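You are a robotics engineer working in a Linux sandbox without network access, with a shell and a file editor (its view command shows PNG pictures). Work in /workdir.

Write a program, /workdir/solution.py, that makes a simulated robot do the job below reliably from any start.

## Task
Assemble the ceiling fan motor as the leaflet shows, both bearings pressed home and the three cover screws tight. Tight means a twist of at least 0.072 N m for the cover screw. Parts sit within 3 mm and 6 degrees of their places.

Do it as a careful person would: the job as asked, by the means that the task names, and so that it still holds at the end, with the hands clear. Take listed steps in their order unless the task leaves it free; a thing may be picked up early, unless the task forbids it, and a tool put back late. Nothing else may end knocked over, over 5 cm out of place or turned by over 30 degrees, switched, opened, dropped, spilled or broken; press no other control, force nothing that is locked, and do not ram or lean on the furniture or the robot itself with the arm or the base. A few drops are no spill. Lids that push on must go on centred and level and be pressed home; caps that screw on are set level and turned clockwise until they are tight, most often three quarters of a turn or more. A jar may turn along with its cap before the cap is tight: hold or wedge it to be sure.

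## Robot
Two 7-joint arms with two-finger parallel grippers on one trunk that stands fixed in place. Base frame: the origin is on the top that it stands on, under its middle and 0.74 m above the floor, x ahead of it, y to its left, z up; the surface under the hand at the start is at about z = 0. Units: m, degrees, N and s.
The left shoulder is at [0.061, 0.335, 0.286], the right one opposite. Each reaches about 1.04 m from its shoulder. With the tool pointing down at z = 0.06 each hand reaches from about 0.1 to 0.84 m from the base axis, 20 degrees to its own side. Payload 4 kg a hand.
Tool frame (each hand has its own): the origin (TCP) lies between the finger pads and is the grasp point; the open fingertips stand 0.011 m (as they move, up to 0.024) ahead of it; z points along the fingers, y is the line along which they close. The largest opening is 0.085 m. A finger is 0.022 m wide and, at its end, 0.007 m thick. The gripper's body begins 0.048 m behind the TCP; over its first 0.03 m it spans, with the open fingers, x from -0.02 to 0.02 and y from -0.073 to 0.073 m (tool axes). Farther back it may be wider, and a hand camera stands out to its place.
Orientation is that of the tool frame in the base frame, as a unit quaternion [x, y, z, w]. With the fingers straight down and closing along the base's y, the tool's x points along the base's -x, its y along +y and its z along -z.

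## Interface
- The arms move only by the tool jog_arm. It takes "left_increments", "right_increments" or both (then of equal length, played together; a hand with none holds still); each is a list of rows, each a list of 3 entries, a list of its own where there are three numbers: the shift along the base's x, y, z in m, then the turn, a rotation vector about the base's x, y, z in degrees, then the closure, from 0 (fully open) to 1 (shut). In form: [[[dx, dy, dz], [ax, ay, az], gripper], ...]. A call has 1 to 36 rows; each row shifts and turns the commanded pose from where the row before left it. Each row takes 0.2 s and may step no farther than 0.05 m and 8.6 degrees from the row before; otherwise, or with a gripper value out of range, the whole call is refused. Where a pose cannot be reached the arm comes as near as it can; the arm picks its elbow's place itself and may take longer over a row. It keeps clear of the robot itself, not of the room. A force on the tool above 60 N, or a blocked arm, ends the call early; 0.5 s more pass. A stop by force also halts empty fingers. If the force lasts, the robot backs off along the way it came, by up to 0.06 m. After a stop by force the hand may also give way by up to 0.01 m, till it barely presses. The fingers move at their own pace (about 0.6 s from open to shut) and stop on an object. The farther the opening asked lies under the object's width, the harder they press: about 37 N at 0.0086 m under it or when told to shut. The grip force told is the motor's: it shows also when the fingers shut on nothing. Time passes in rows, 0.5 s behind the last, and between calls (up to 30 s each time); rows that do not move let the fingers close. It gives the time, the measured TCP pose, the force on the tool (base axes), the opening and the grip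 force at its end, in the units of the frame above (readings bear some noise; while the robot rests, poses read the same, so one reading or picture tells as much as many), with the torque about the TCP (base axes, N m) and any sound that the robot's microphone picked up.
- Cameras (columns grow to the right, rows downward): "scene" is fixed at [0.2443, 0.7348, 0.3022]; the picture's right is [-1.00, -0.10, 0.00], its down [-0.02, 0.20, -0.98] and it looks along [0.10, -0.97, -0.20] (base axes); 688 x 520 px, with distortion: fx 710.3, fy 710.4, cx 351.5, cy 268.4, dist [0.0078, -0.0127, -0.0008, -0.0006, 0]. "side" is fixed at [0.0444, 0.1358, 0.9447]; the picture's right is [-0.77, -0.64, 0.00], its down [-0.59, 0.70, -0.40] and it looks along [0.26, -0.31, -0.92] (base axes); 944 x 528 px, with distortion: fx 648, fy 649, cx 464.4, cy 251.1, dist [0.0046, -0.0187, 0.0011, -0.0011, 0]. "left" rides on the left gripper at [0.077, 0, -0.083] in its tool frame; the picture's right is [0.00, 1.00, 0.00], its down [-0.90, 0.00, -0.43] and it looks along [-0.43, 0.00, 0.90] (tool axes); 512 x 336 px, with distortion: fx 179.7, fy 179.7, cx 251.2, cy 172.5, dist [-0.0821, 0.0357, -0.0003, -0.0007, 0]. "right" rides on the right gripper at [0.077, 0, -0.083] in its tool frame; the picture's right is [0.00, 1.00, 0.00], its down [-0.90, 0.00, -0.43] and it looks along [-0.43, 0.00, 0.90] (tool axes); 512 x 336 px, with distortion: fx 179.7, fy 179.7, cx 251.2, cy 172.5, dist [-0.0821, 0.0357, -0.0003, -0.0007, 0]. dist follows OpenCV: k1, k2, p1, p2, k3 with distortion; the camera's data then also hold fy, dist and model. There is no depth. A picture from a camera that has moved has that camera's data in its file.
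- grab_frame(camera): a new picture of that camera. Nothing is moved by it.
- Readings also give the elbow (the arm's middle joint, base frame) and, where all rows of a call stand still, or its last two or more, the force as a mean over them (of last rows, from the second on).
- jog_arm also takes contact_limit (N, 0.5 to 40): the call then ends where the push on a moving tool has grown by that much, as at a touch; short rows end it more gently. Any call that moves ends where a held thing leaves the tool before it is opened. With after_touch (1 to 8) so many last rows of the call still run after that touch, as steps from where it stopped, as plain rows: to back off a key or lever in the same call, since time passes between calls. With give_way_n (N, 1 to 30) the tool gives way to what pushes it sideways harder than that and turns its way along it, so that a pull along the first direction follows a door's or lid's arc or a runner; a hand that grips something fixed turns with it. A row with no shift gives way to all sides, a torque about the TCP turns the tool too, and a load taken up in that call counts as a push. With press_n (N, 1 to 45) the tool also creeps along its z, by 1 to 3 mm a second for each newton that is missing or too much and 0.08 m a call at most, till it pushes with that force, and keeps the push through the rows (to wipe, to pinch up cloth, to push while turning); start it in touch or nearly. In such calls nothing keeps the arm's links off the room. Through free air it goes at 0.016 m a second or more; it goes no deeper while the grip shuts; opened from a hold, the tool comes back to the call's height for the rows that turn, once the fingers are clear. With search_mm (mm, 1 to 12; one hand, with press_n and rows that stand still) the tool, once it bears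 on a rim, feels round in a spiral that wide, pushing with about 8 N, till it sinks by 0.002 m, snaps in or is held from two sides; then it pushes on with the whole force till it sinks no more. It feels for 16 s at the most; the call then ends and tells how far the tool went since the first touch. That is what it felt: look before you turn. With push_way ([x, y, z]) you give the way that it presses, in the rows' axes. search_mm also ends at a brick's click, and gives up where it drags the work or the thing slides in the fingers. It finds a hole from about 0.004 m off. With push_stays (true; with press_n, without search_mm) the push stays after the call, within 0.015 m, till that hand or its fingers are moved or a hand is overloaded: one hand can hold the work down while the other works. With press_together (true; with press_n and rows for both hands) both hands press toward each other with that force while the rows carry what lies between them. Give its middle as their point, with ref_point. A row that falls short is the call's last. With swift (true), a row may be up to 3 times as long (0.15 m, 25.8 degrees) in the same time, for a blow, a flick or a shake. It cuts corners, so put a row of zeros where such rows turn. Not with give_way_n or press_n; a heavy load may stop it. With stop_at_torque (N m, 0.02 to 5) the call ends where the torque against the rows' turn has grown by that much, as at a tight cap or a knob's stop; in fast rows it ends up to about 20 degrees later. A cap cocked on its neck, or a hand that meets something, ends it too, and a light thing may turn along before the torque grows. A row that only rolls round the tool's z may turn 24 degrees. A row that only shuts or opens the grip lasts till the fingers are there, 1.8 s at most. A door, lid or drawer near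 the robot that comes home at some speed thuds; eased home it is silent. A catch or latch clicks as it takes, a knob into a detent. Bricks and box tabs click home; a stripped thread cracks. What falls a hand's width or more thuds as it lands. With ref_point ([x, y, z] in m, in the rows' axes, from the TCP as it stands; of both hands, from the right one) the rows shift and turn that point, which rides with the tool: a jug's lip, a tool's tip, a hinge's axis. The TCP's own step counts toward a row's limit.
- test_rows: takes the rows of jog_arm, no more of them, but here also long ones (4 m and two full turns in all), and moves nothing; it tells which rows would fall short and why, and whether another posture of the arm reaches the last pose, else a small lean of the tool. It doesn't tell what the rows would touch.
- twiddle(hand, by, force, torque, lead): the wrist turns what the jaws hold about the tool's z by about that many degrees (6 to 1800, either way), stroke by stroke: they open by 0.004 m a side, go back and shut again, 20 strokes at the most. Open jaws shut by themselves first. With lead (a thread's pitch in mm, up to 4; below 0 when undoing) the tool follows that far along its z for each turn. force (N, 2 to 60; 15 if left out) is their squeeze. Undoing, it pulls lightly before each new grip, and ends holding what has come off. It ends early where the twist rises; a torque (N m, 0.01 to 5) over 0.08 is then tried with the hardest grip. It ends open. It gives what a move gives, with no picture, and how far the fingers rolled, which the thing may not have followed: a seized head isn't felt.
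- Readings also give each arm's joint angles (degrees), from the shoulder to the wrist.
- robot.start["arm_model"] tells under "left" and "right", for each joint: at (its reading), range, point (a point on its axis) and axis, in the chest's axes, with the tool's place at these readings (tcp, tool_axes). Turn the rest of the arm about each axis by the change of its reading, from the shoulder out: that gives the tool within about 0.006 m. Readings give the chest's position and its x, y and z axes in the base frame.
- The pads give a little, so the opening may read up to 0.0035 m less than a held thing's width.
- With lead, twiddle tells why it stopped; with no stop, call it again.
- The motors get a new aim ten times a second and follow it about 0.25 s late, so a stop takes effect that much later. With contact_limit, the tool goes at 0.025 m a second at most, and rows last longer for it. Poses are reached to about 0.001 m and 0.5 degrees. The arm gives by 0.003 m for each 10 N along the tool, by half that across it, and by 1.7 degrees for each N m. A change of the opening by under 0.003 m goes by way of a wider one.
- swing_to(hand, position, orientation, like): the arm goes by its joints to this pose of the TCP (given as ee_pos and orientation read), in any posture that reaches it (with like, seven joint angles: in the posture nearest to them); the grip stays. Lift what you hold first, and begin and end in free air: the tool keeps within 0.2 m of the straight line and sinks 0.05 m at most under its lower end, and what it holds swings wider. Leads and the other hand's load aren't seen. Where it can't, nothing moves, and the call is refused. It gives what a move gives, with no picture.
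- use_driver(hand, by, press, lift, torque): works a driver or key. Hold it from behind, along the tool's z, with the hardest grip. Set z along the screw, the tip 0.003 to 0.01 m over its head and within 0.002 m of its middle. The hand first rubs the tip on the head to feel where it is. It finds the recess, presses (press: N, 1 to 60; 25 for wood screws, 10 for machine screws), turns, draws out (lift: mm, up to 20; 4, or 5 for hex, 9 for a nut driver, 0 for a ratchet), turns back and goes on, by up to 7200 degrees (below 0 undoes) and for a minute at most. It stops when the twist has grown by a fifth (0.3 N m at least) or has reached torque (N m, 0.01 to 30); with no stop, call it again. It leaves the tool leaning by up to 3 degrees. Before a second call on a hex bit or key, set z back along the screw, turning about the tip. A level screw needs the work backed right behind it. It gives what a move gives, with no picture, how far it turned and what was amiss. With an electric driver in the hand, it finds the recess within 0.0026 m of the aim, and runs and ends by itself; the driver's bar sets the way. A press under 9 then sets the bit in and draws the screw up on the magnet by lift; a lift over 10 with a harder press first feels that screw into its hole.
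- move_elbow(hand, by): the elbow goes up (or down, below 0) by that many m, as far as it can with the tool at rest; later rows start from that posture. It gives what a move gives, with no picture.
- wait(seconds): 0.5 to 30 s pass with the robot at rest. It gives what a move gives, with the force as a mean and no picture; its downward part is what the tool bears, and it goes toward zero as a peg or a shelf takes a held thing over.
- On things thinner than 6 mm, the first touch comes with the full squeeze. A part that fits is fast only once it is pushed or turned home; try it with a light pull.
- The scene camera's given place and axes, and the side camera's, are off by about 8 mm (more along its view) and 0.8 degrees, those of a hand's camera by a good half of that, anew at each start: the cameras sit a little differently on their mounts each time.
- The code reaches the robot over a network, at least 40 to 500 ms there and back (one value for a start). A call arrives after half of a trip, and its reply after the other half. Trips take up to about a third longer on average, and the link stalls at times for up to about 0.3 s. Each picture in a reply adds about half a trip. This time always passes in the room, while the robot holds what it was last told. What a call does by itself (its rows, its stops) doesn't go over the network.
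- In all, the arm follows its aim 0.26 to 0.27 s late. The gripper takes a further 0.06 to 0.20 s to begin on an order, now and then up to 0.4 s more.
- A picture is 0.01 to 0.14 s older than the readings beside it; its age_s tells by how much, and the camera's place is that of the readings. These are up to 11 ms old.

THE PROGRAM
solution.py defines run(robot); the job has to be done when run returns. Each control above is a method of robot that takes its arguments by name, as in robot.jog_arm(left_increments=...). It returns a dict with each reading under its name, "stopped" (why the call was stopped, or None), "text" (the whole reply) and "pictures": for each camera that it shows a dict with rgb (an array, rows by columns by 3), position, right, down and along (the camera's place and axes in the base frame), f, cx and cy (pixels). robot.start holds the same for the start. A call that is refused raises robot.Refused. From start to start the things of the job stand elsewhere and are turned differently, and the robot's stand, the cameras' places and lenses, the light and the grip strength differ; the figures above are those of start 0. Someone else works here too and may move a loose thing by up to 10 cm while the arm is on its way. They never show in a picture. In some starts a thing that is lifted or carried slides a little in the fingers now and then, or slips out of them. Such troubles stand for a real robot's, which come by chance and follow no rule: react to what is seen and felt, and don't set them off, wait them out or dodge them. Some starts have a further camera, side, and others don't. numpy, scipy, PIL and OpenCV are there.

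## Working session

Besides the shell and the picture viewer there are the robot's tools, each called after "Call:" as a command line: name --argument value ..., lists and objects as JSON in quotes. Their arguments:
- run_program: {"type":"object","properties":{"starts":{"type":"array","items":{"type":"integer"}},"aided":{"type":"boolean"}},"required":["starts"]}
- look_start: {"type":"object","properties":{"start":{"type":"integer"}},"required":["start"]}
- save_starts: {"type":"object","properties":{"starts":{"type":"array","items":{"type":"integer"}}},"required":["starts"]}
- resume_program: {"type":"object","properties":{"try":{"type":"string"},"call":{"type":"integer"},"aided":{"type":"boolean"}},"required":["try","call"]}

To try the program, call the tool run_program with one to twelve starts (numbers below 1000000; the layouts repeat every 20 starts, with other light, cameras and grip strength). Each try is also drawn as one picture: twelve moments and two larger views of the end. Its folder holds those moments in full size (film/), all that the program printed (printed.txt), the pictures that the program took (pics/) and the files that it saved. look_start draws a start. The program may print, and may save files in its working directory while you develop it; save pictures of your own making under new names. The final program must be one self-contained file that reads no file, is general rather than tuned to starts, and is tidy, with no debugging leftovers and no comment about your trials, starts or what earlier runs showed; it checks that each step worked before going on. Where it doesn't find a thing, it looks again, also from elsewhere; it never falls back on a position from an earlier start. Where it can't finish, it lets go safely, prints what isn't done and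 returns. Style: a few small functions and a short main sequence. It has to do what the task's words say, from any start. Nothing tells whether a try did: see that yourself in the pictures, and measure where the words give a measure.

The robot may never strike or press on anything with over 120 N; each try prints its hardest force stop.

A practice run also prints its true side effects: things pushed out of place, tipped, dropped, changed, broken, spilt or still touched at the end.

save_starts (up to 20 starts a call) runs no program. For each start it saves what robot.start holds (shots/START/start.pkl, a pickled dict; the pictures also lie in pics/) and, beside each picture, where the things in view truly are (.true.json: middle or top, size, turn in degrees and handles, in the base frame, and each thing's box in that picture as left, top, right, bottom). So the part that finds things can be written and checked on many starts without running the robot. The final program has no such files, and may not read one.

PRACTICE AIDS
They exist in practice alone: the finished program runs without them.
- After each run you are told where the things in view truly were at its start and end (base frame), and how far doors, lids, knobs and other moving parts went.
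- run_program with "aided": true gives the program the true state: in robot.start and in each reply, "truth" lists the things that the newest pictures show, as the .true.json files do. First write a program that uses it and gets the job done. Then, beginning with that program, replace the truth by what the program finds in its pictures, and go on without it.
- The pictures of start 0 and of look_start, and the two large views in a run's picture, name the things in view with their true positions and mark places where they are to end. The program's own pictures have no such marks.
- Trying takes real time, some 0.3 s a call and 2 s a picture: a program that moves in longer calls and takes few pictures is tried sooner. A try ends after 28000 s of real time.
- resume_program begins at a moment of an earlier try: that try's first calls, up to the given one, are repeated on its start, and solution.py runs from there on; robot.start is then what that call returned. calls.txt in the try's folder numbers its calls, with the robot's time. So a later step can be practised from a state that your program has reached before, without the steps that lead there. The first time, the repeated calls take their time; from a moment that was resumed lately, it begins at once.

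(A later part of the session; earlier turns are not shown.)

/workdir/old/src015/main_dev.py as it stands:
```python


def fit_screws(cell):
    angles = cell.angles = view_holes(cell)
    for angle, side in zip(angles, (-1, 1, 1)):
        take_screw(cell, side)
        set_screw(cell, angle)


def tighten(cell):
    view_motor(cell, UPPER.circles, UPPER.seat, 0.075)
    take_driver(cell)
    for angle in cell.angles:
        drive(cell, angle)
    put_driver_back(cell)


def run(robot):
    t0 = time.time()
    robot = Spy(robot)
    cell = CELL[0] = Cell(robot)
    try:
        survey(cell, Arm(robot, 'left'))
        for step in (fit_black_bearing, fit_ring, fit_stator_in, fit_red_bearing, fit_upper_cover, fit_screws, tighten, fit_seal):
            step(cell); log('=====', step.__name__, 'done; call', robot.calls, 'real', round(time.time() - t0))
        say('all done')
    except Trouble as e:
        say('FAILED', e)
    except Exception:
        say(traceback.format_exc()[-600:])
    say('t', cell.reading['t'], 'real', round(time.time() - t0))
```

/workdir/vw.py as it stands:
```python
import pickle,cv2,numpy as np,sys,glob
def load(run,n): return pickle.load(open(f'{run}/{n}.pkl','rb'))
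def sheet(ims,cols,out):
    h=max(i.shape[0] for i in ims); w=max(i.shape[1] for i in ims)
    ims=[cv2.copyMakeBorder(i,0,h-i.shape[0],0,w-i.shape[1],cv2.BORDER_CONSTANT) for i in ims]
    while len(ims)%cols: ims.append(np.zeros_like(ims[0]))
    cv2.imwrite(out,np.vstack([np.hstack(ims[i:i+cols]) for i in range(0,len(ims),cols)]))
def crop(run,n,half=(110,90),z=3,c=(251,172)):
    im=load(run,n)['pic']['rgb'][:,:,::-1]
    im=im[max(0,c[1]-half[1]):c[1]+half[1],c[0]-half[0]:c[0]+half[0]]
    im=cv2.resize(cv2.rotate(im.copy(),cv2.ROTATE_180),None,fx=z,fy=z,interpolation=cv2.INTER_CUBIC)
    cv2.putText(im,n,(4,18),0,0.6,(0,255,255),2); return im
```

```bash
cd /workdir && cat src/cell.py src/job.py
```

```text
LEANS = (0, 8, -8, 15, -15, 22, -22, 30, -30, 38, -38)


class Cell(Arm):
    """The working arm with its camera, and what it knows of the table."""

    def __init__(self, robot):
        super().__init__(robot, 'right')
        self.idle_arm = Arm(robot, 'left')
        self.mount, self.bias = np.zeros(6), np.zeros(3)
        self.guesses = {}
        self.centre = self.kit = self.holes = self.holder = self.held = None

    @property
    def foot(self):
        """The foot of the part in the hand."""
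        return self.pos + self.bias + self.rot.apply(self.held[0])

    def look(self):
        self.reading = self.robot.wait(seconds=0.5)
        view = View(self.robot.grab_frame(camera=self.side)['pictures'][self.side], self.width, self.mount)
        self.bias = view.tool_pos - self.pos
        return view

    def look_at(self, point, away, swivel=0, lean=0, aside=(0.012, 0)):
        """A view with point that far ahead of the TCP, from the clear pose nearest to the one asked for."""
        options = []
        for more_swivel in (0, 20, -20, 45, -45, 90, -90):
            for more_lean in (0, 12, -12, 25, -25, 38, -38):
                rot = facing(self.azimuth(point) + self.variation + swivel + more_swivel, np.clip(lean + more_lean, -38, 38))
                options += [(abs(more_swivel) / 10 + abs(more_lean) / 5 + 60 * farther, point - rot.apply([*aside, away + farther]), rot)
                            for farther in (0, 0.04, 0.08)]
        self.travel(*self.choose(options))
        return self.look()

    def overview(self, azimuth, reach, lean):
        azimuth += self.variation / 3
        self.travel(at_height(self.shoulder, 0.34) + reach * toward(azimuth), facing(azimuth, lean))
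        return self.look()

    def remember(self, part, pos):
        self.guesses[part] = pos
        self.obstacles[part] = [[*pos[:2], part.radius, part.height]]

    def motor_is(self, *outline):
        """Notes the motor's outline as pairs of radius and top."""
        self.obstacles['motor'] = [[*self.centre[:2], radius, top] for radius, top in outline]

    def in_kit(self, along, across, z=0.0):
        """A point given from the motor's axis, along the way to the screw block and to the left of that."""
        return at_height(self.centre, z) + along * toward(self.kit) + across * toward(self.kit + 90)

    def sink(self, by, limit=4, step=0.0015):
        return self.move(self.pos - UP * by, step=step, contact_limit=limit)

    def rise(self, by):
        return self.move(self.pos + UP * by, step=0.01)

    def aim(self, point):
        """Brings the foot of the held part to point."""
        for _ in range(5):
            miss = point - self.foot
            if np.linalg.norm(miss * [1, 1, 0.3]) < 0.0003 or self.move(self.pos + 0.85 * miss, step=0.004, contact_limit=5):
                break

    def hold(self, part, pos, rot):
        """Notes where a part is, in the tool frame."""
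        self.held = self.rot.inv().apply(pos - self.pos - self.bias), self.rot.inv() * rot
        rim = self.held[0] + self.held[1].apply(circle_points(max(part.radius - 0.012, 0), 0.012, 12))
        self.load = np.c_[rim, np.full(len(rim), 0.013)]
        self.obstacles.pop(part, None)

    def holds(self, part):
        return self.held is not None and abs(self.width - part.width) < 0.004

    def release(self, opening):
        self.fingers(opening)
        self.held, self.load = None, np.zeros((0, 4))


def park(arm, azimuth):
    arm.play(arm.rows(arm.arc(at_height(arm.shoulder, 0.42) + 0.3 * toward(azimuth), facing(azimuth), 0.42)))


def unfold(cell):
    """Brings the working arm into a posture with its elbow up."""
    cell.move(at_height(cell.pos, 0.38))
    try:
        cell.reading = cell.robot.swing_to(hand=cell.side, position=(at_height(cell.shoulder, 0.36) + 0.4 * toward(0)).tolist(),
                                           orientation=facing(0).as_quat().tolist(), like=[0, 10, 0, 90, 0, 80, 0])
    except cell.robot.Refused:
        cell.raise_elbow()


def map_table(cell, views):
    """Notes where the kit and the big parts stand, and keeps the hand off them and off the leaflet."""
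    for part in (DRIVER, UPPER, RING, STATOR):
        for pos in sightings(views, part, cell.centre, 0.2 if part is DRIVER else WORK_RADIUS, 0.003, 1):
            cell.remember(part, pos)
    if DRIVER not in cell.guesses:
        raise Trouble('the screwdriver is not to be seen')
    cell.kit = bearing_of(cell.guesses[DRIVER] - cell.centre) + 18.3
    cell.obstacles['block'] = [[*cell.in_kit(BLOCK_AWAY, across)[:2], 0.02, 0.049] for across in np.arange(-0.05, 0.07, 0.02)]
    cell.obstacles['leaflet'] = [[*cell.in_kit(along, across)[:2], 0.04, top] for across in np.arange(-0.18, 0.19, 0.06)
                                 for along, top in ((0.23, 0.07), (0.28, 0.15), (0.34, 0.27))]
    cell.motor_is((LOWER.radius, LOWER.height))


def calibrate(cell):
    """Finds how the camera really sits on the hand, from views of the lower cover."""
    views = [cell.look_at(cell.centre + UP * 0.02, *way) for way in (
        (0.14, -120, 0, (0.012, 0.07)), (0.13, -65, 22, (0.012, -0.06)), (0.14, 0, -15, (0.05, 0)),
        (0.19, 0, 20, (-0.02, 0.07)), (0.12, 65, 20, (0.012, 0.06)), (0.13, 120, -10, (0.012, -0.07)))]
    tries = []
    for shift in np.vstack([np.zeros(3), 0.008 * np.eye(3), -0.008 * np.eye(3)]):
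        cell.mount[:] = np.r_[shift, 0, 0, 0]
        pos = (sightings(views, LOWER, cell.centre, 0.05, 0.002, 1) or [cell.centre])[0]
        pos, _, _ = fit_circles(views, LOWER.circles[:2], pos, LEVEL, slack(0.01), (10, 7, 5), mount_play=0.005)
        pos, _, quality = fit_circles(views, LOWER.circles, pos, LEVEL, slack(0.01), (5, 4, 3, 2, 1.5), mount_play=0.005)
        tries.append((quality, pos, cell.mount.copy()))
        if quality > 0.75:
            break
    quality, cell.centre, cell.mount[:] = max(tries, key=lambda entry: entry[0])
    if quality < 0.5:
        raise Trouble('the lower cover does not show clearly')


def survey(cell):
    park(cell.idle_arm, -20)
    unfold(cell)
    views = [cell.overview(*way) for way in ((5, 0.37, -3), (-35, 0.37, -5), (-10, 0.56, 12), (40, 0.37, -3))]
    found = sightings(views, LOWER, at_height(cell.shoulder, 0) + 0.35 * toward(15), 0.4, 0.003, 1)
    if not found:
        raise Trouble('the lower cover is not to be seen')
    cell.centre = found[0]
    map_table(cell, views)
    if (at_height(cell.idle_arm.shoulder, 0) + 0.3 * toward(70) - cell.centre) @ toward(cell.kit) < 0.1:
        park(cell.idle_arm, 70)
    views.append(cell.overview(68, 0.46, 0))
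    map_table(cell, views)
    calibrate(cell)
    map_table(cell, views)
    for guess in sightings(views, BLACK, cell.centre, WORK_RADIUS, 0.002, 5):
        if not {BLACK, RED, SEAL} <= set(cell.guesses):
            note_small_part(cell, guess)


def note_small_part(cell, guess):
    try:
        view = cell.look_at(at_height(guess, 0.01), 0.11)
    except Trouble:
        return
    for part in {BLACK, RED, SEAL} - set(cell.guesses):
        found = measure([view], part, guess, 0.02)
        if found:
            cell.remember(part, found[0])


def places_to_try(cell, part):
    """Where the part was last seen, then whatever looks like it in views from all round the motor."""
    if part in cell.guesses:
        yield cell.guesses[part]
    for radius, away in ((0.22, 0.25), (0.34, 0.18)):
        for angle in range(70, 291, 44):
            try:
                view = cell.look_at(cell.centre + radius * toward(cell.kit + angle), away)
            except Trouble:
                continue
            yield from sightings([view], part, cell.centre, WORK_RADIUS, 0.002, 3)


def inspect(cell, part, guess):
    if part is STATOR:
        views = [cell.look_at(at_height(guess, 0.06), 0.125, swivel, lean, (0.02, 0)) for swivel, lean in ((-80, -5), (80, -5), (0, 15))]
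    else:
        views = [cell.look_at(at_height(guess, 0.01), 0.11 if part.small else 0.15)]
    return measure(views, part, guess, 0.03) or measure(views, part, guess, 0.12)


def find(cell, part):
    for guess in places_to_try(cell, part):
        try:
            found = inspect(cell, part, guess)
        except Trouble:
            continue
        if found:
            cell.remember(part, found[0] + found[1].apply(UP) * part.height / 2)
            return found
    raise Trouble(f'the {part.name} is not to be seen')


HOVER = 0.035
ANY_TURN = range(0, 360, 15)
PECKS = np.vstack([np.zeros(3), circle_points(0.0013, 0, 7)[np.arange(7) * 3 % 7], circle_points(0.0026, 0, 12)])


def grasps(part, pos, rot):
    """Poses of the hand (cost, pos, rot) that hold a part; a leaning finger touches it near its lower corner."""
    for heading in ANY_TURN:
        for lean in LEANS:
            hand = rot * facing(heading, lean)
            along = 0 if part.aside else -0.007 * np.clip(lean / 20, -1, 1)
            height = part.pinch + (0.011 - abs(along)) * abs(np.sin(np.radians(lean)))
            cost = abs(lean) / 12 + tilt_of(hand) / 2.5 + 10 * abs(hand.apply([0, 1, 0])[2])
            for aside in {part.aside, -part.aside}:
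                yield cost, pos + rot.apply(UP * height) - hand.apply([along, aside, fingertip(part.width)]), hand


def close_on(cell, part, goal, hand, axis=UP):
    """Comes down along axis to goal and grips."""
    if not cell.move(goal + 0.008 * axis, hand, step=0.005, contact_limit=5):
        cell.settle(goal + 0.008 * axis, hand)
        cell.move(goal, step=0.002, contact_limit=4)
    if np.linalg.norm(cell.pos - goal) > 0.0025:
        raise Trouble(f'the fingers met something beside the {part.name}')
    cell.fingers(0)
    if abs(cell.width - part.width) > 0.004:
        raise Trouble(f'the fingers missed the {part.name}')


def look_in_hand(cell, part):
    """Sees how the part really sits between the fingers, where it can swing about the line of their grip."""
    view = cell.look()
    x, y, z = cell.rot.as_matrix().T
    pivot, rot = cell.pos + z * 0.021, cell.rot * cell.held[1]
    hanging = (tipped_to(UP - y * y[2]) * tipped_to(rot.apply(UP)).inv()).as_rotvec()
    fits = []
    for share in (0, 0.7, 1) if part is STATOR else (0,):
        swing = Rot.from_rotvec(share * hanging)
        lever = swing.apply(cell.foot - pivot)
        play = [np.r_[way * size, 0, 0, 0] for way, size in ((x, 0.0015), (y, 0.0004), (z, 0.0007))]
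        play += [np.r_[np.cross(way, lever), way] * np.radians(size) for way, size in ((y, 0.7 if part.small else 2), (x, 0.5))]
        fits.append(fit_circles([view], part.circles, pivot + lever, swing * rot, play, (6, 4, 3, 2, 1.5)[part.small:]))
    pos, rot, quality = max(fits, key=lambda fit: fit[2])
    if quality < (0.15 if part.small else 0.2) or not cell.holds(part):
        raise Trouble(f'the {part.name} has slid in the fingers')
    cell.hold(part, pos, rot)


def pick(cell, part, pos, rot, stands_on=None):
    above = max(part.height, part.entry - part.seat if stands_on else 0) - part.pinch + (0.02 if part is STATOR else 0.04)
    goal, hand = cell.choose(grasps(part, pos, rot), part.opening, above, without=stands_on or part)
    cell.opening = part.opening
    cell.travel(goal + above * UP, hand)
    view = cell.look()
    seen, _, quality = fit_circles([view], part.circles, pos, rot, slack(0.0015))
    if quality < 0.2:
        raise Trouble(f'the {part.name} has moved')
    if part is UPPER:
        rot = turn('z', hole_angle([view], seen, LEVEL, 0.0045, REDDER))
    close_on(cell, part, goal + seen - pos - cell.bias, hand)
    cell.hold(part, seen, rot)
    if cell.rise(0.03):
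        raise Trouble(f'the {part.name} did not come up')
    look_in_hand(cell, part)


def upright_poses(held, target, turns=ANY_TURN):
    """Poses of the hand (cost, pos, rot) in which a part held like this stands upright on target."""
    hands = [turn('z', angle) * held[1].inv() for angle in turns]
    return [(0, target - hand.apply(held[0]), hand) for hand in hands]


def carry(cell, part, target, turns=ANY_TURN, over='motor'):
    """Brings the held part upright over target; gives the turn about the vertical that it has there."""
    above = max(part.entry, 0.045) + HOVER - target[2]
    goal, hand = cell.choose(upright_poses(cell.held, target, turns), None, above, over)
    cell.travel(goal + UP * above, hand)
    return hand * cell.held[1]


def insert(cell, part, target, upright):
    """Lowers the held part into its seat and lets go; where it catches, it is pushed a little, then tried just beside."""
    cell.move(cell.pos, upright * cell.held[1].inv())
    height = part.entry + 0.005
    for offset in PECKS:
        cell.aim(at_height(target, height) + offset)
        for force in sorted({3.5, part.push}):
            cell.sink(cell.foot[2] - part.seat + 0.002, force)
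            if cell.foot[2] < part.inside or not cell.holds(part):
                return cell.release(part.width + (0.009 if part is SCREW else 0.012))
        cell.rise(0.003)
        height = cell.foot[2]
    raise Trouble(f'the {part.name} does not go in')


def place(cell, part, target, turns=ANY_TURN):
    pick(cell, part, *find(cell, part))
    upright = carry(cell, part, at_height(target, part.seat), turns)
    look_in_hand(cell, part)
    insert(cell, part, target, upright)
    cell.rise(max(part.entry + 0.035 - cell.pos[2], 0.04))


def set_down(cell, part):
    """Puts a part that is still in the hand back where it was taken."""
    cell.rise(max(part.entry + HOVER - cell.foot[2], 0.01))
    with suppress(Trouble):
        carry(cell, part, at_height(cell.guesses[part], 0), over='block' if part is SCREW else None)
    if cell.width > part.width / 2:
        cell.sink(cell.foot[2] + 0.01, step=0.003)
    cell.remember(part, cell.foot)


def press(cell, top, opening, force, above):
    """Presses on a level top with the fingertips; gives how much higher it is than it should be."""
    goal = top + UP * fingertip(opening)
    goal, hand = cell.choose([(0, goal, facing(heading)) for heading in ANY_TURN], opening, above, 'motor')
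    cell.opening = opening
    cell.travel(goal + UP * above, hand)
    cell.settle(goal + UP * above - cell.bias, hand)
    if not cell.sink(above - 0.006, step=0.005):
        cell.sink(0.011, 3, 0.001)
    cell.rest(6, press_n=force)
    excess = cell.pos[2] - goal[2]
    cell.rise(above)
    return excess


def press_home(cell, part, centre, opening, above, forces=(10, 20)):
    for force in forces:
        if abs(press(cell, at_height(centre, part.seat + part.height), opening, force, above)) < 0.0016:
            return
    raise Trouble(f'the {part.name} does not go home')


def view_motor(cell, circles, height=0.0, top=0.03):
    """Measures anew where the motor stands, for it has some play in its nest."""
    views = [cell.look_at(at_height(cell.centre, top), 0.11, swivel, 8) for swivel in (-75, 75)]
    pos, _, quality = fit_circles(views, circles, at_height(cell.centre, height), LEVEL, slack(0.002), (4, 3, 2, 1.5))
    if quality < 0.3:
        raise Trouble('the motor does not look as it should')
    cell.centre = at_height(pos, 0)
    return views


def view_shaft(cell):
    """Gives the end of the shaft, and notes the bearing of a screw hole in the lower cover."""
    views = view_motor(cell, LOWER.circles[:1], top=0.075)
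    cell.holes = hole_angle(views, cell.centre, LEVEL, LOWER.height, LIGHTER)
    pos, rot, quality = fit_circles(views, STATOR.circles, at_height(cell.centre, STATOR.seat), LEVEL, slack(0.0005, 0, 0.5))
    if quality < 0.15:
        raise Trouble('the stator does not stand upright')
    return pos + rot.apply(UP) * STATOR.height


def fit_black_bearing(cell):
    place(cell, BLACK, cell.centre)
    press_home(cell, BLACK, cell.centre, 0.016, 0.03, (25, 40))


def fit_ring(cell):
    view_motor(cell, LOWER.circles)
    place(cell, RING, cell.centre)
    cell.motor_is((LOWER.radius, RING.seat + RING.height))
    for angle in (0, 120, 240):
        press_home(cell, RING, cell.centre + RING.aside * toward(cell.kit + 180 + angle), 0.0, 0.015)


def fit_stator(cell):
    view_motor(cell, LOWER.circles[:2])
    place(cell, STATOR, cell.centre)
    cell.motor_is((LOWER.radius, RING.seat + RING.height), (0.01, SHAFT_TOP))
    press_home(cell, STATOR, cell.centre, 0.0, 0.015)


def fit_red_bearing(cell):
    shaft = view_shaft(cell)
    place(cell, RED, shaft)
    press_home(cell, RED, shaft, 0.021, 0.075, (25, 40))


def fit_upper_cover(cell):
    """Where its holes miss those of the lower cover, it is taken off again."""
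    place(cell, UPPER, view_shaft(cell), cell.holes + np.array([0, 120, 240]))
    cell.motor_is((LOWER.radius, 0.045), (0.067, 0.058), (0.022, 0.078), (0.01, SHAFT_TOP))
    try:
        press_home(cell, UPPER, cell.centre, 0.023, 0.06)
        views = view_motor(cell, UPPER.circles, UPPER.seat, 0.075)
        twist = wrap(hole_angle(views, at_height(cell.centre, UPPER.seat), LEVEL, 0.0045, REDDER) - cell.holes, 120)
        if abs(twist) > 1.2:
            raise Trouble('the holes of the two covers do not line up')
    except Trouble:
        pick(cell, UPPER, at_height(cell.centre, UPPER.seat), LEVEL, stands_on='motor')
        raise
    cell.holes = cell.kit + 180 + wrap(cell.holes + twist / 2 - cell.kit - 180, 120)


def fit_seal(cell):
    view_motor(cell, UPPER.circles, UPPER.seat, 0.075)
    place(cell, SEAL, cell.centre)
    press_home(cell, SEAL, cell.centre, 0.021, 0.05)
```

```bash
cd /workdir && cat src/screws.py src/main.py src/dev.py src/main_dev.py
```

```text
def hole_at(cell, number, z):
    """One of the three screw holes; the first faces away from the screw block."""
    return at_height(cell.centre, z) + HOLE_CIRCLE * toward(cell.holes + 120 * number)


def screws_near(view, middle, half):
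    """The feet of the screws that stand within half of middle, judged by their heads."""
    fits = [fit_circles([view], SCREW.circles, pos, LEVEL, slack(0.001), (2, 1.5, 1.5))
            for pos in sightings([view], SCREW, middle, half, 0.0005, 6)]
    return [pos for pos, _, quality in fits if quality > 0.45]


def find_screw(cell):
    """The screw in the block that is farthest from the screwdriver."""
    cell.travel(cell.in_kit(BLOCK_AWAY, 0.02, 0.21), facing(cell.kit + 90 + cell.variation / 2))
    view = cell.look()
    for slot in SLOTS:
        for foot in screws_near(view, cell.in_kit(BLOCK_AWAY, slot, BLOCK_TOP - SLOT_DEPTH), 0.011):
            cell.guesses[SCREW] = foot
            return foot
    raise Trouble('no screw is to be seen in the block')


def pinch_screw(cell, foot, hand, along):
    """Takes a standing screw by its head, which comes to lie that far along the fingertips, and draws it out."""
    goal, back = foot + UP * 0.014 - hand.apply([along, 0, 0.0213]), -hand.apply(UP)
    cell.opening = SCREW.opening
    cell.move(goal + 0.025 * back, hand)
    cell.look()
    close_on(cell, SCREW, goal - cell.bias, hand, back)
    cell.hold(SCREW, foot, LEVEL)
    cell.held = cell.held[0] * [1, 0, 1], cell.held[1]
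    if cell.move(cell.pos + UP * 0.014, step=0.004):
        raise Trouble('the screw did not come up')


def set_screw(cell, number):
    """The hand leans off the driver and then off the dome; at the first hole, which may lie close to the shoulder, it leans in."""
    lean, along, swivel = (-15, 0.004, 0) if number else (-4, 0.006, 180)
    foot, hand = find_screw(cell), facing(cell.kit + 90, lean)
    cell.move(foot - hand.apply([along, 0, 0.165]), hand)
    pinch_screw(cell, foot, hand, along)
    cell.move(cell.pos - hand.apply(UP * 0.1))
    upright = carry(cell, SCREW, hole_at(cell, number, SCREW.seat), [cell.holes + 120 * number + swivel - cell.kit - 90])
    cell.look()
    insert(cell, SCREW, hole_at(cell, number, 0), upright)
    cell.rise(0.03)
    check_screw(cell, number)


def check_screw(cell, number):
    hole = hole_at(cell, number, SCREW.seat)
    return [foot - hole for foot in screws_near(cell.look(), hole, 0.01)]


def take_driver(cell):
    """Grips the driver upright over its hole and draws it out."""
    hand = facing(cell.kit)
    cell.opening = DRIVER.opening
    cell.travel(cell.in_kit(BLOCK_AWAY, 0.0, 0.22), facing(cell.kit + cell.variation / 2))
    cell.holder = fit_holder(cell.look(), [cell.in_kit(BLOCK_AWAY, slot, BLOCK_TOP) for slot in SLOTS])
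    foot = at_height(cell.holder, DRIVER.seat)
    goal = foot + UP * (DRIVER.pinch + fingertip(DRIVER.width))
    cell.move(goal + UP * 0.07, hand)
    cell.look()
    close_on(cell, DRIVER, goal - cell.bias, hand)
    cell.hold(DRIVER, foot, LEVEL)
    if cell.rise(0.075):
        raise Trouble('the screwdriver did not come up')


def feel_tip(cell):
    """Measures where the held driver's tip is: how far ahead by a touch on the block, the rest from a picture."""
    carry(cell, DRIVER, cell.holder + 0.018 * toward(cell.kit + 90) + 0.003 * toward(cell.kit), [0], 'block')
    if not cell.sink(HOVER + 0.025, 3, 0.002) or not cell.holds(DRIVER):
        raise Trouble('the screwdriver does not touch the block')
    reach = cell.held[0][2] + cell.foot[2] - BLOCK_TOP - 0.0003
    cell.rise(0.012)
    cell.held = fit_tip(cell.look(), reach), cell.held[1]


def put_driver_back(cell):
    feel_tip(cell)
    upright = cell.rot * cell.held[1]
    cell.move(cell.pos + at_height(cell.holder - cell.foot, 0), step=0.006)
    insert(cell, DRIVER, cell.holder, upright)
    cell.fingers(DRIVER.opening)
    cell.rise(0.07)
    cell.remember(DRIVER, cell.holder)


def set_bit(cell, number, upright):
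    """Stands the driver upright just over the head of a screw, whose height is found by touch."""
    head = hole_at(cell, number, SCREW.seat + SCREW.height)
    if np.hypot(*cell.held[0][:2]) > 0.0045:
        raise Trouble('the screwdriver has turned in the fingers')
    _, pos, hand = upright_poses(cell.held, at_height(head, max(cell.foot[2], 0.06)), [upright.as_rotvec(degrees=True)[2]])[0]
    cell.move(pos - cell.bias, hand, step=0.005)
    cell.aim(head + UP * 0.008)
    if not cell.sink(cell.foot[2] - 0.039, 3) or cell.foot[2] > head[2] + 0.003:
        raise Trouble('the bit does not meet the head of the screw')
    cell.rise(0.007)
    cell.aim(at_height(head, cell.foot[2]))


def tighten(cell, number):
    if not cell.holds(DRIVER):
        view_motor(cell, UPPER.circles, UPPER.seat, 0.075)
        take_driver(cell)
        feel_tip(cell)
    upright = carry(cell, DRIVER, hole_at(cell, number, SCREW.seat + SCREW.height))
    cell.look()
    for _ in range(6):
        set_bit(cell, number, upright)
        cell.reading = cell.robot.use_driver(hand=cell.side, by=3600, press=10, lift=4, torque=0.13)
        stopped, height = cell.reading['stopped'], cell.foot[2]
        if stopped and 'twist has grown' not in stopped:
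            raise Trouble(stopped)
        cell.held = cell.rot.inv().apply(hole_at(cell, number, height) - cell.pos - cell.bias), cell.held[1]
        cell.rise(0.012)
        if stopped and height < 0.0455:
            return
    raise Trouble('a screw does not come tight')


def return_driver(cell):
    if cell.holds(DRIVER):
        put_driver_back(cell)
    views = [cell.look_at(at_height(cell.holder, 0.12), 0.1, swivel, -10) for swivel in (-45, 45)]
    if not sightings(views, DRIVER, at_height(cell.holder, DRIVER.seat), 0.012, 0.002, 1):
        raise Trouble('the screwdriver does not stand in its hole')


def free_hand(cell, part):
    """After trouble: puts back what is still in the hand, lets go and rises."""
    if part and cell.held and cell.width > part.width / 2:
        if part is DRIVER:
            cell.rise(0.03)
            with suppress(Trouble):
                return put_driver_back(cell)
        set_down(cell, part)
    cell.release(part.opening if part else cell.opening)
    cell.rise(0.05)


def work(cell, step, part):
    """Does a step; after trouble it starts anew, looking and gripping from other sides. Tells whether it was done."""
    for variation in (0, 30, -30, 50, 0):
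        cell.variation = variation
        try:
            step(cell)
            return True
        except (Trouble, cell.robot.Refused) as trouble:
            print('Trouble:', trouble)
            free_hand(cell, part)
    return False


STEPS = [('find the parts', survey, None),
         ('press the black bearing home', fit_black_bearing, BLACK),
         ('fit the rotor ring', fit_ring, RING),
         ('fit the stator', fit_stator, STATOR),
         ('press the red bearing home', fit_red_bearing, RED),
         ('fit the upper cover', fit_upper_cover, UPPER),
         *[(f'set screw {n + 1}', partial(set_screw, number=n), SCREW) for n in range(3)],
         *[(f'tighten screw {n + 1}', partial(tighten, number=n), DRIVER) for n in range(3)],
         ('put the screwdriver back', return_driver, DRIVER),
         ('fit the dust seal', fit_seal, SEAL)]


def run(robot):
    cell = Cell(robot)
    for index, (_, step, part) in enumerate(STEPS):
        if not work(cell, step, part):
            print('Not done:', '; '.join(name for name, _, _ in STEPS[index:]))
            break
    else:
        print('The motor is assembled.')
    cell.move(at_height(cell.pos, max(cell.pos[2], 0.3)))


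import pickle, time, sys, functools, traceback
TRUTH = {}; LOG = open('log.txt', 'w', buffering=1); COUNT = [0]; CELL = [None]
np.set_printoptions(precision=4, suppress=True, linewidth=200)
def log(*a):
    print('%6.1f' % (CELL[0].reading['t'] if CELL[0] else 0), *a, file=LOG)
def say(*a):
    print(*a); log('>>>', *a)
def callers(n=3):
    out = []; f = sys._getframe(2)
    while f and len(out) < n:
        if not f.f_code.co_name.startswith(('<', '_', 'spy')): out.append(f.f_code.co_name)
        f = f.f_back
    return out
def note(r):
    ts = r.get('truth') or []
    if any(t['name'] == 'cover screw' for t in ts):
        for k in [k for k in TRUTH if k.startswith('cover screw')]: del TRUTH[k]
    for i, t in enumerate(ts): TRUTH[t['name'] + (str(i) if t['name'] == 'cover screw' else '')] = t
KEY = {'small black bearing': 'black bear', 'rotor ring': 'rotor', 'stator': 'wound', 'large red bearing': 'red bear', 'upper cover': 'upper', 'dust seal': 'seal', 'lower cover': 'lower', 'screw': 'cover screw', 'screwdriver': 'screwdr'}
def true(name):
    return [t for k, t in TRUTH.items() if KEY.get(name, name) in k and 'leaflet' not in k]
def versus(part, pos, rot):
    ts = true(part.name)
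    if not ts: return ''
    mid = pos + rot.apply(UP) * part.height / 2
    t = min(ts, key=lambda t: np.linalg.norm(mid - t['centre']))
    return 'err %s tilt %.1f/%s' % (np.round(1000 * (mid - t['centre']), 1), tilt_of(rot), t['tilt'])
class Spy:
    def __init__(self, robot): self._r = robot; self.calls = 0
    def __getattr__(self, name):
        f = getattr(self._r, name)
        if name in ('start', 'Refused'): return f
        def spy(**k):
            r = f(**k); self.calls += 1; c = CELL[0]
            if name != 'test_rows': note(r)
            if name == 'grab_frame':
                COUNT[0] += 1; tag = 'p%03d_%s' % (COUNT[0], '_'.join(n for n in callers(5) if n not in ('look', 'look_at'))[:40])
                pickle.dump({'pic': r['pictures'][k['camera']], 'pos': c.pos, 'quat': c.rot.as_quat(), 'width': c.width, 'all': dict(TRUTH), 'mount': c.mount.copy(), 'held': c.held, 'centre': c.centre, 'kit': c.kit}, open(tag + '.pkl', 'wb'))
                log('#%d' % self.calls, tag)
            elif name not in ('test_rows', 'wait') and (r.get('stopped') or r.get('heard') or set(k) & {'press_n', 'by'}):
                log('#%d' % self.calls, '/'.join(callers(4)[1:]), ' '.join('%s=%s' % (a[:6], b) for a, b in k.items() if 'incr' not in a and a not in ('push_way', 'hand')), r['right_ee_pos'], 'F', r['right_contact_force'], 'w', r['right_grip_width'], (r.get('stopped') or '').split(';')[0].replace('the force on the tool changed by as much as was asked', 'touch').replace(' (right hand)', '').replace('stopped in ', '')[:170],
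                    {a: b for a, b in r.items() if not a.startswith(('left', 'right', 'chest', 'stopped')) and a not in ('t', 'text', 'pictures', 'truth')})
            if name == 'use_driver':
                note(self._r.grab_frame(camera='right')); self.calls += 1
                R = Rot.from_quat(r['right_orientation']); P = np.array(r['right_ee_pos']); d = true('screwdriver'); tip = P + R.apply(c.held[0])
                sc = sorted(true('screw'), key=lambda t: distance(t['centre'], tip))[:1]
                log('   after: tool z', np.round(R.apply(UP)[:2] * 57.3, 1), 'tip', tip, 'T', r['right_ft_torque'], 'drv mid in tool', d and np.round(1000 * R.inv().apply(d[0]['centre'] - P), 1), d and d[0]['tilt'], 'screw', [(t['centre'], t['yaw'], t['tilt']) for t in sc])
                log('   text:', r['text'].split('\n')[0][:200])
            return r
        return spy
def traced(owner, name, show):
    f = owner[name] if isinstance(owner, dict) else getattr(owner, name)
    def spy(*a, **k):
        try: r = f(*a, **k)
        except Trouble as e:
            log(name, 'TROUBLE', e)
            raise
        log(name, show(r, *a, **k)); return r
    if isinstance(owner, dict): owner[name] = spy
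    else: setattr(owner, name, spy)
G = globals()
traced(G, 'fit_circles', lambda r, v, c, p, *a, **k: '%s shift %s tilt %.1f q %.2f' % (callers(1), np.round(1000 * (r[0] - p), 1), tilt_of(r[1]), r[2]))
traced(G, 'find', lambda r, c, part: '%s %s %s' % (part.name, r[0], versus(part, *r)))
traced(G, 'look_in_hand', lambda r, c, part: '%s held %s %s w %.4f %s' % (part.name, np.round(1000 * c.held[0], 1), np.round(c.held[1].apply(UP), 3), c.width, versus(part, c.foot, c.rot * c.held[1])))
traced(G, 'pick', lambda r, c, part, *a, **k: '%s hand roll %d tilt %d' % (part.name, wrap(heading_of(c.rot) - c.azimuth(c.pos)), tilt_of(c.rot)))
traced(G, 'insert', lambda r, c, part, t, u: part.name)
traced(G, 'press', lambda r, *a, **k: 'excess %.4f' % r)
traced(G, 'view_motor', lambda r, c, *a, **k: '%s %s yaws %s' % (c.centre, versus(LOWER, c.centre, LEVEL), [t['yaw'] for t in true('lower') + true('upper')]))
traced(G, 'view_shaft', lambda r, c: 'shaft off %s holes %.1f true %s' % (np.round(1000 * (r - at_height(c.centre, SHAFT_TOP)), 1), c.holes, [t['yaw'] for t in true('lower')]))
traced(G, 'hole_angle', lambda r, *a: '%.2f off %.2f' % (r, wrap(r - (CELL[0].holes or 0), 120)))
traced(G, 'calibrate', lambda r, c: '%s mount %s %s' % (versus(LOWER, c.centre, LEVEL), np.round(1000 * c.mount[:3], 1), np.round(np.degrees(c.mount[3:]), 2)))
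traced(Cell, 'aim', lambda r, c, p: 'miss %s' % np.round(1000 * (c.foot - p), 1))
_sink = Cell.sink
def sink(c, *a, **k):
    r = _sink(c, *a, **k)
    if c.held: log('   sunk: foot', c.foot, 'F', c.reading['right_contact_force'], 'T', c.reading['right_ft_torque'])
    return r
Cell.sink = sink
traced(G, 'find_screw', lambda r, c: '%s %s' % (r, versus(SCREW, r, LEVEL)))
traced(G, 'pinch_screw', lambda r, c, *a: 'held %s w %.4f' % (np.round(1000 * c.held[0], 1), c.width))
def nearest_screw(p):
    return [(t['centre'], t['tilt']) for t in sorted(true('screw'), key=lambda t: distance(t['centre'], p))[:1]]
traced(G, 'check_screw', lambda r, c, n: 'seen %s %s %s' % (np.round(1000 * np.array(r if r is not None else []), 1).tolist(), versus(SCREW, hole_at(c, n, SCREW.seat), LEVEL), nearest_screw(hole_at(c, n, 0))))
traced(G, 'fit_holder', lambda r, *a: '%s' % r)
traced(G, 'take_driver', lambda r, c: 'held %s w %.4f' % (np.round(1000 * c.held[0], 1), c.width))
traced(G, 'feel_tip', lambda r, c: 'held %s w %.4f true mid %s' % (np.round(1000 * c.held[0], 1), c.width, [np.round(1000 * c.rot.inv().apply(t['centre'] - c.pos - c.bias), 1) for t in true('screwdriver')]))
traced(G, 'set_bit', lambda r, c, *a: 'held %s foot %s' % (np.round(1000 * c.held[0], 1), c.foot))
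traced(G, 'set_down', lambda r, c, part: part.name)
_init = Cell.__init__
def init(c, robot):
    _init(c, robot); CELL[0] = c
Cell.__init__ = init
_work, T0 = work, time.time()
def work(cell, step, part):
    name = [s[0] for s in STEPS if s[1] is step][0]
    def logged(cell):
        try: step(cell)
        except Trouble as e:
            log('TROUBLE in', name, ':', e); print('[%s]' % name, end=' '); raise
    ok = _work(cell, logged, part)
    log('=====', name, ok, 'call', cell.robot.calls, 'real', round(time.time() - T0))
    state = {k: v for k, v in vars(cell).items() if k not in ('robot', 'reading', 'idle_arm')}
    for k in ('guesses', 'obstacles'): state[k] = {getattr(a, 'name', a): b for a, b in state[k].items()}
    pickle.dump(state, open('state%02d.pk' % [s[0] for s in STEPS].index(name), 'wb'))
    return ok

def restore(robot, path):
    cell = Cell.__new__(Cell); CELL[0] = cell
    cell.robot, cell.reading = robot, robot.start
    state = pickle.load(open(path, 'rb'))
    parts = {p.name: p for p in (LOWER, BLACK, RING, STATOR, RED, UPPER, SEAL, SCREW, DRIVER)}
    for k in ('guesses', 'obstacles'): state[k] = {parts.get(a, a): b for a, b in state[k].items()}
    vars(cell).update(state)
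    return cell
def show(c, tag, pic=True):
    r = c.reading
    if pic: note(c.robot._r.grab_frame(camera='right'))
    d = true('screwdriver'); sc = sorted(true('screw'), key=lambda t: distance(t['centre'], c.foot))[:1]
    say('%5.1f %s foot' % (r['t'], tag), np.round(1000 * (c.foot - [*c.aimed[:2], 0]), 1), 'j7', r['right_joint angles'][6], 'F', r['right_contact_force'], 'T', r['right_ft_torque'],
        'mid', d and np.round(1000 * c.rot.inv().apply(d[0]['centre'] - c.pos - c.bias), 1), [(t['centre'][2], t['yaw'], t['tilt']) for t in sc], (r['stopped'] or '')[:60], r.get('heard') or '')


_run = run
def run(robot):
    try: _run(Spy(robot))
    except Exception: say(traceback.format_exc()[-600:])
    say('t', CELL[0].reading['t'], 'real', round(time.time() - T0))
```

```bash
cd /workdir && cat src/main_x.py; ls runs | tail -30; ls runs/020_start0 | head -30; nproc; free -g
```

```text
def run(robot):
    cell = Cell(Spy(robot)); cell.robot.calls = 0
    park(cell.idle_arm, -20); unfold(cell)
    cell.overview(-20, 0.4, 0)
    cell.overview(5, 0.37, 0)
    def ring():
        note(robot.grab_frame(camera='right')); t = true('rotor ring')[0]
        return t
    def state():
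        t = ring()
        return '%.1f/%d/%.1f' % (1000 * (cell.pos[2] + cell.bias[2] - t['centre'][2] + 0.009 - 0.0243), t['tilt'], 1000 * cell.width)
    low = true('lower')[0]['centre']; cell.obstacles['m'] = [[*low[:2], 0.1, 0.04]]
    cell.obstacles['s'] = [[*true('stator')[0]['centre'][:2], 0.05, 0.12]]
    for pinch, step, go in ((0.005, 0.01, 0.045), (0.005, 0.003, 0.02), (0.002, 0.01, 0.045), (0.002, 0.003, 0.02), (0.001, 0.01, 0.045)):
        RING.pinch = pinch; out = []
        try:
            pos = at_height(ring()['centre'], 0)
            goal, hand = cell.choose(grasps(RING, pos, LEVEL), RING.opening, 0.05)
            cell.opening = RING.opening
            cell.travel(goal + 0.05 * UP, hand); cell.look()
            close_on(cell, RING, goal - cell.bias, hand)
            out.append('err %.1f f%.1f' % (1000 * (cell.pos + cell.bias - goal)[2], cell.reading['right_grip_force']))
            cell.hold(RING, pos, LEVEL); cell.load = np.zeros((0, 4))
            cell.move(cell.pos + UP * 0.03, step=step); cell.look(); out.append(state())
            up = cell.pos
            for _ in range(2):
                cell.play(cell.rows([(up + UP * 0.14, hand), (up + [0.12, 0.12, 0.14], hand), (up + UP * 0.14, hand), (up, hand)], go)); cell.look(); out.append(state())
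            out.append('T %s' % cell.reading['right_ft_torque'])
            cell.sink(0.04, step=0.003)
        except Trouble as e: out.append(str(e))
        cell.release(RING.opening); cell.rise(0.06); cell.look()
        print(pinch, step, *out)
015_start23
015_start24
015_start26
015_start27
015_start30
015_start32
015_start34
015_start37
015_start38
015_start39
016_start27
017_start0
017_start18
017_start2
017_start23
017_start26
017_start29
017_start30
017_start31
017_start34
017_start5
017_start7
017_start8
018_start0
019_start0
020_start0
021_start29
021_start31
021_start34
021_start8
calls.txt
film
film.png
log.txt
p001_view_motor_run.pkl
p002_view_motor_run.pkl
p003_take_driver_run.pkl
p004_take_driver_run.pkl
p005_feel_tip_run.pkl
p006_run.pkl
pics
printed.txt
solution.py
2
               total        used        free      shared  buff/cache   available
Mem:               3           0           3           0           0           3
Swap:              0           0           0
```

```bash
cd /workdir && cat dj.py t20.py lg.sh; ls old
```

```text
import sys,glob,pickle,os,time
for f in ('motion','vision','parts'): exec(open('/workdir/src/%s.py'%f).read())
from vw import sheet
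np.set_printoptions(precision=4,suppress=True,linewidth=170)
KEY = {'small black bearing': 'black bear', 'rotor ring': 'rotor', 'stator': 'wound', 'large red bearing': 'red bear', 'upper cover': 'upper', 'dust seal': 'seal', 'lower cover': 'lower', 'screw': 'cover screw', 'screwdriver': 'screwdr'}
def files(run,pat): return sorted(glob.glob('/workdir/runs/%s/p*%s*.pkl'%(run,pat)))
def V(f,m=None):
    if isinstance(f,tuple): f=glob.glob('/workdir/runs/%s/p%03d_*.pkl'%f)[0]
    d=pickle.load(open(f,'rb')); v=View(d['pic'],d['width'],d['mount'] if m is None else m); v.d=d; v.tag=f.split('/')[-2][-6:]+' '+os.path.basename(f)[:16]; return v
def T(v,name): return [t for k,t in v.d['all'].items() if KEY.get(name,name) in k and 'leaflet' not in k]
def bgr(a): return np.clip(a,0,255).astype(np.uint8)[...,::-1].copy()
def full(v):
    im=bgr(v.image); cv2.putText(im,v.tag,(4,16),0,0.5,(0,255,255),1); return im
def zoom(v,P,half=60,z=4):
    u=v.project(np.array(P,float)); M=np.array([[1/z,0,u[0]-half],[0,1/z,u[1]-half]])
    im=cv2.warpAffine(bgr(v.image),M,(int(2*half*z),int(2*half*z)),flags=cv2.INTER_CUBIC|cv2.WARP_INVERSE_MAP)
    cv2.putText(im,v.tag,(4,16),0,0.45,(0,255,255),1)
    def draw(Q,col=(255,0,255)):
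        for p in v.project(np.array(Q,float)).reshape(-1,2): cv2.circle(im,tuple(np.round((p-u+half)*z).astype(int).tolist()),1,col,-1)
    return im,draw
def held(v):
    R=Rot.from_quat(v.d['quat']); return v.tool_pos+R.apply(v.d['held'][0]), R*v.d['held'][1]
if __name__=='__main__':
    sheet([full(V((a.split(':')[0],int(n)))) for a in sys.argv[2:] for n in a.split(':')[1].split(',')],int(sys.argv[1]),'/workdir/v/a.png')
from dj import *
exec(open('src/screws.py').read().split('def find_screw')[0])
ims=[]
for d in sorted(glob.glob('runs/017_*')):
    fs=files(d[5:],'view_motor_tighten')[:2]
    if not fs: continue
    vs=[V(f) for f in fs]; out=[]
    for t in T(vs[0],'screw'):
        c=np.array(t['centre']); g=at_height(c,0.035)+[0.002,-0.002,0]
        r=[]
        for v in vs:
            s=sightings([v],SCREW,g,0.008,0.0005,6)
            fits=[fit_circles([v],SCREW.circles,p,LEVEL,slack(0.001),(2,1.5,1.5)) for p in s]
            r.append(' '.join('%.1f,%.1f/%.2f'%(*(1000*(p-c))[:2],q) for p,_,q in fits) or '-')
            if d.endswith(('t0','t7')): ims.append(zoom(v,at_height(c,0.05),20,7)[0])
        out.append('|'.join(r))
    print(d[-7:],'   '.join(out))
sheet(ims,6,'v/a.png')
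#!/bin/bash
# lg.sh run start from to [n]
grep -v "^ *[0-9.]* aim\|TROUBLE in\|text: t\|fit_circles \['\(view_motor\|screws_near\|stator_pose\|measure\)" runs/$1_start$2/log.txt | sed -n "/$3/,/$4/p" | sed 's/_logged.*//; s/ {}$//; s/move\/sink\/sink contac=/sink /' | cut -c1-${6:-190} | head -${5:-60}
src015
```

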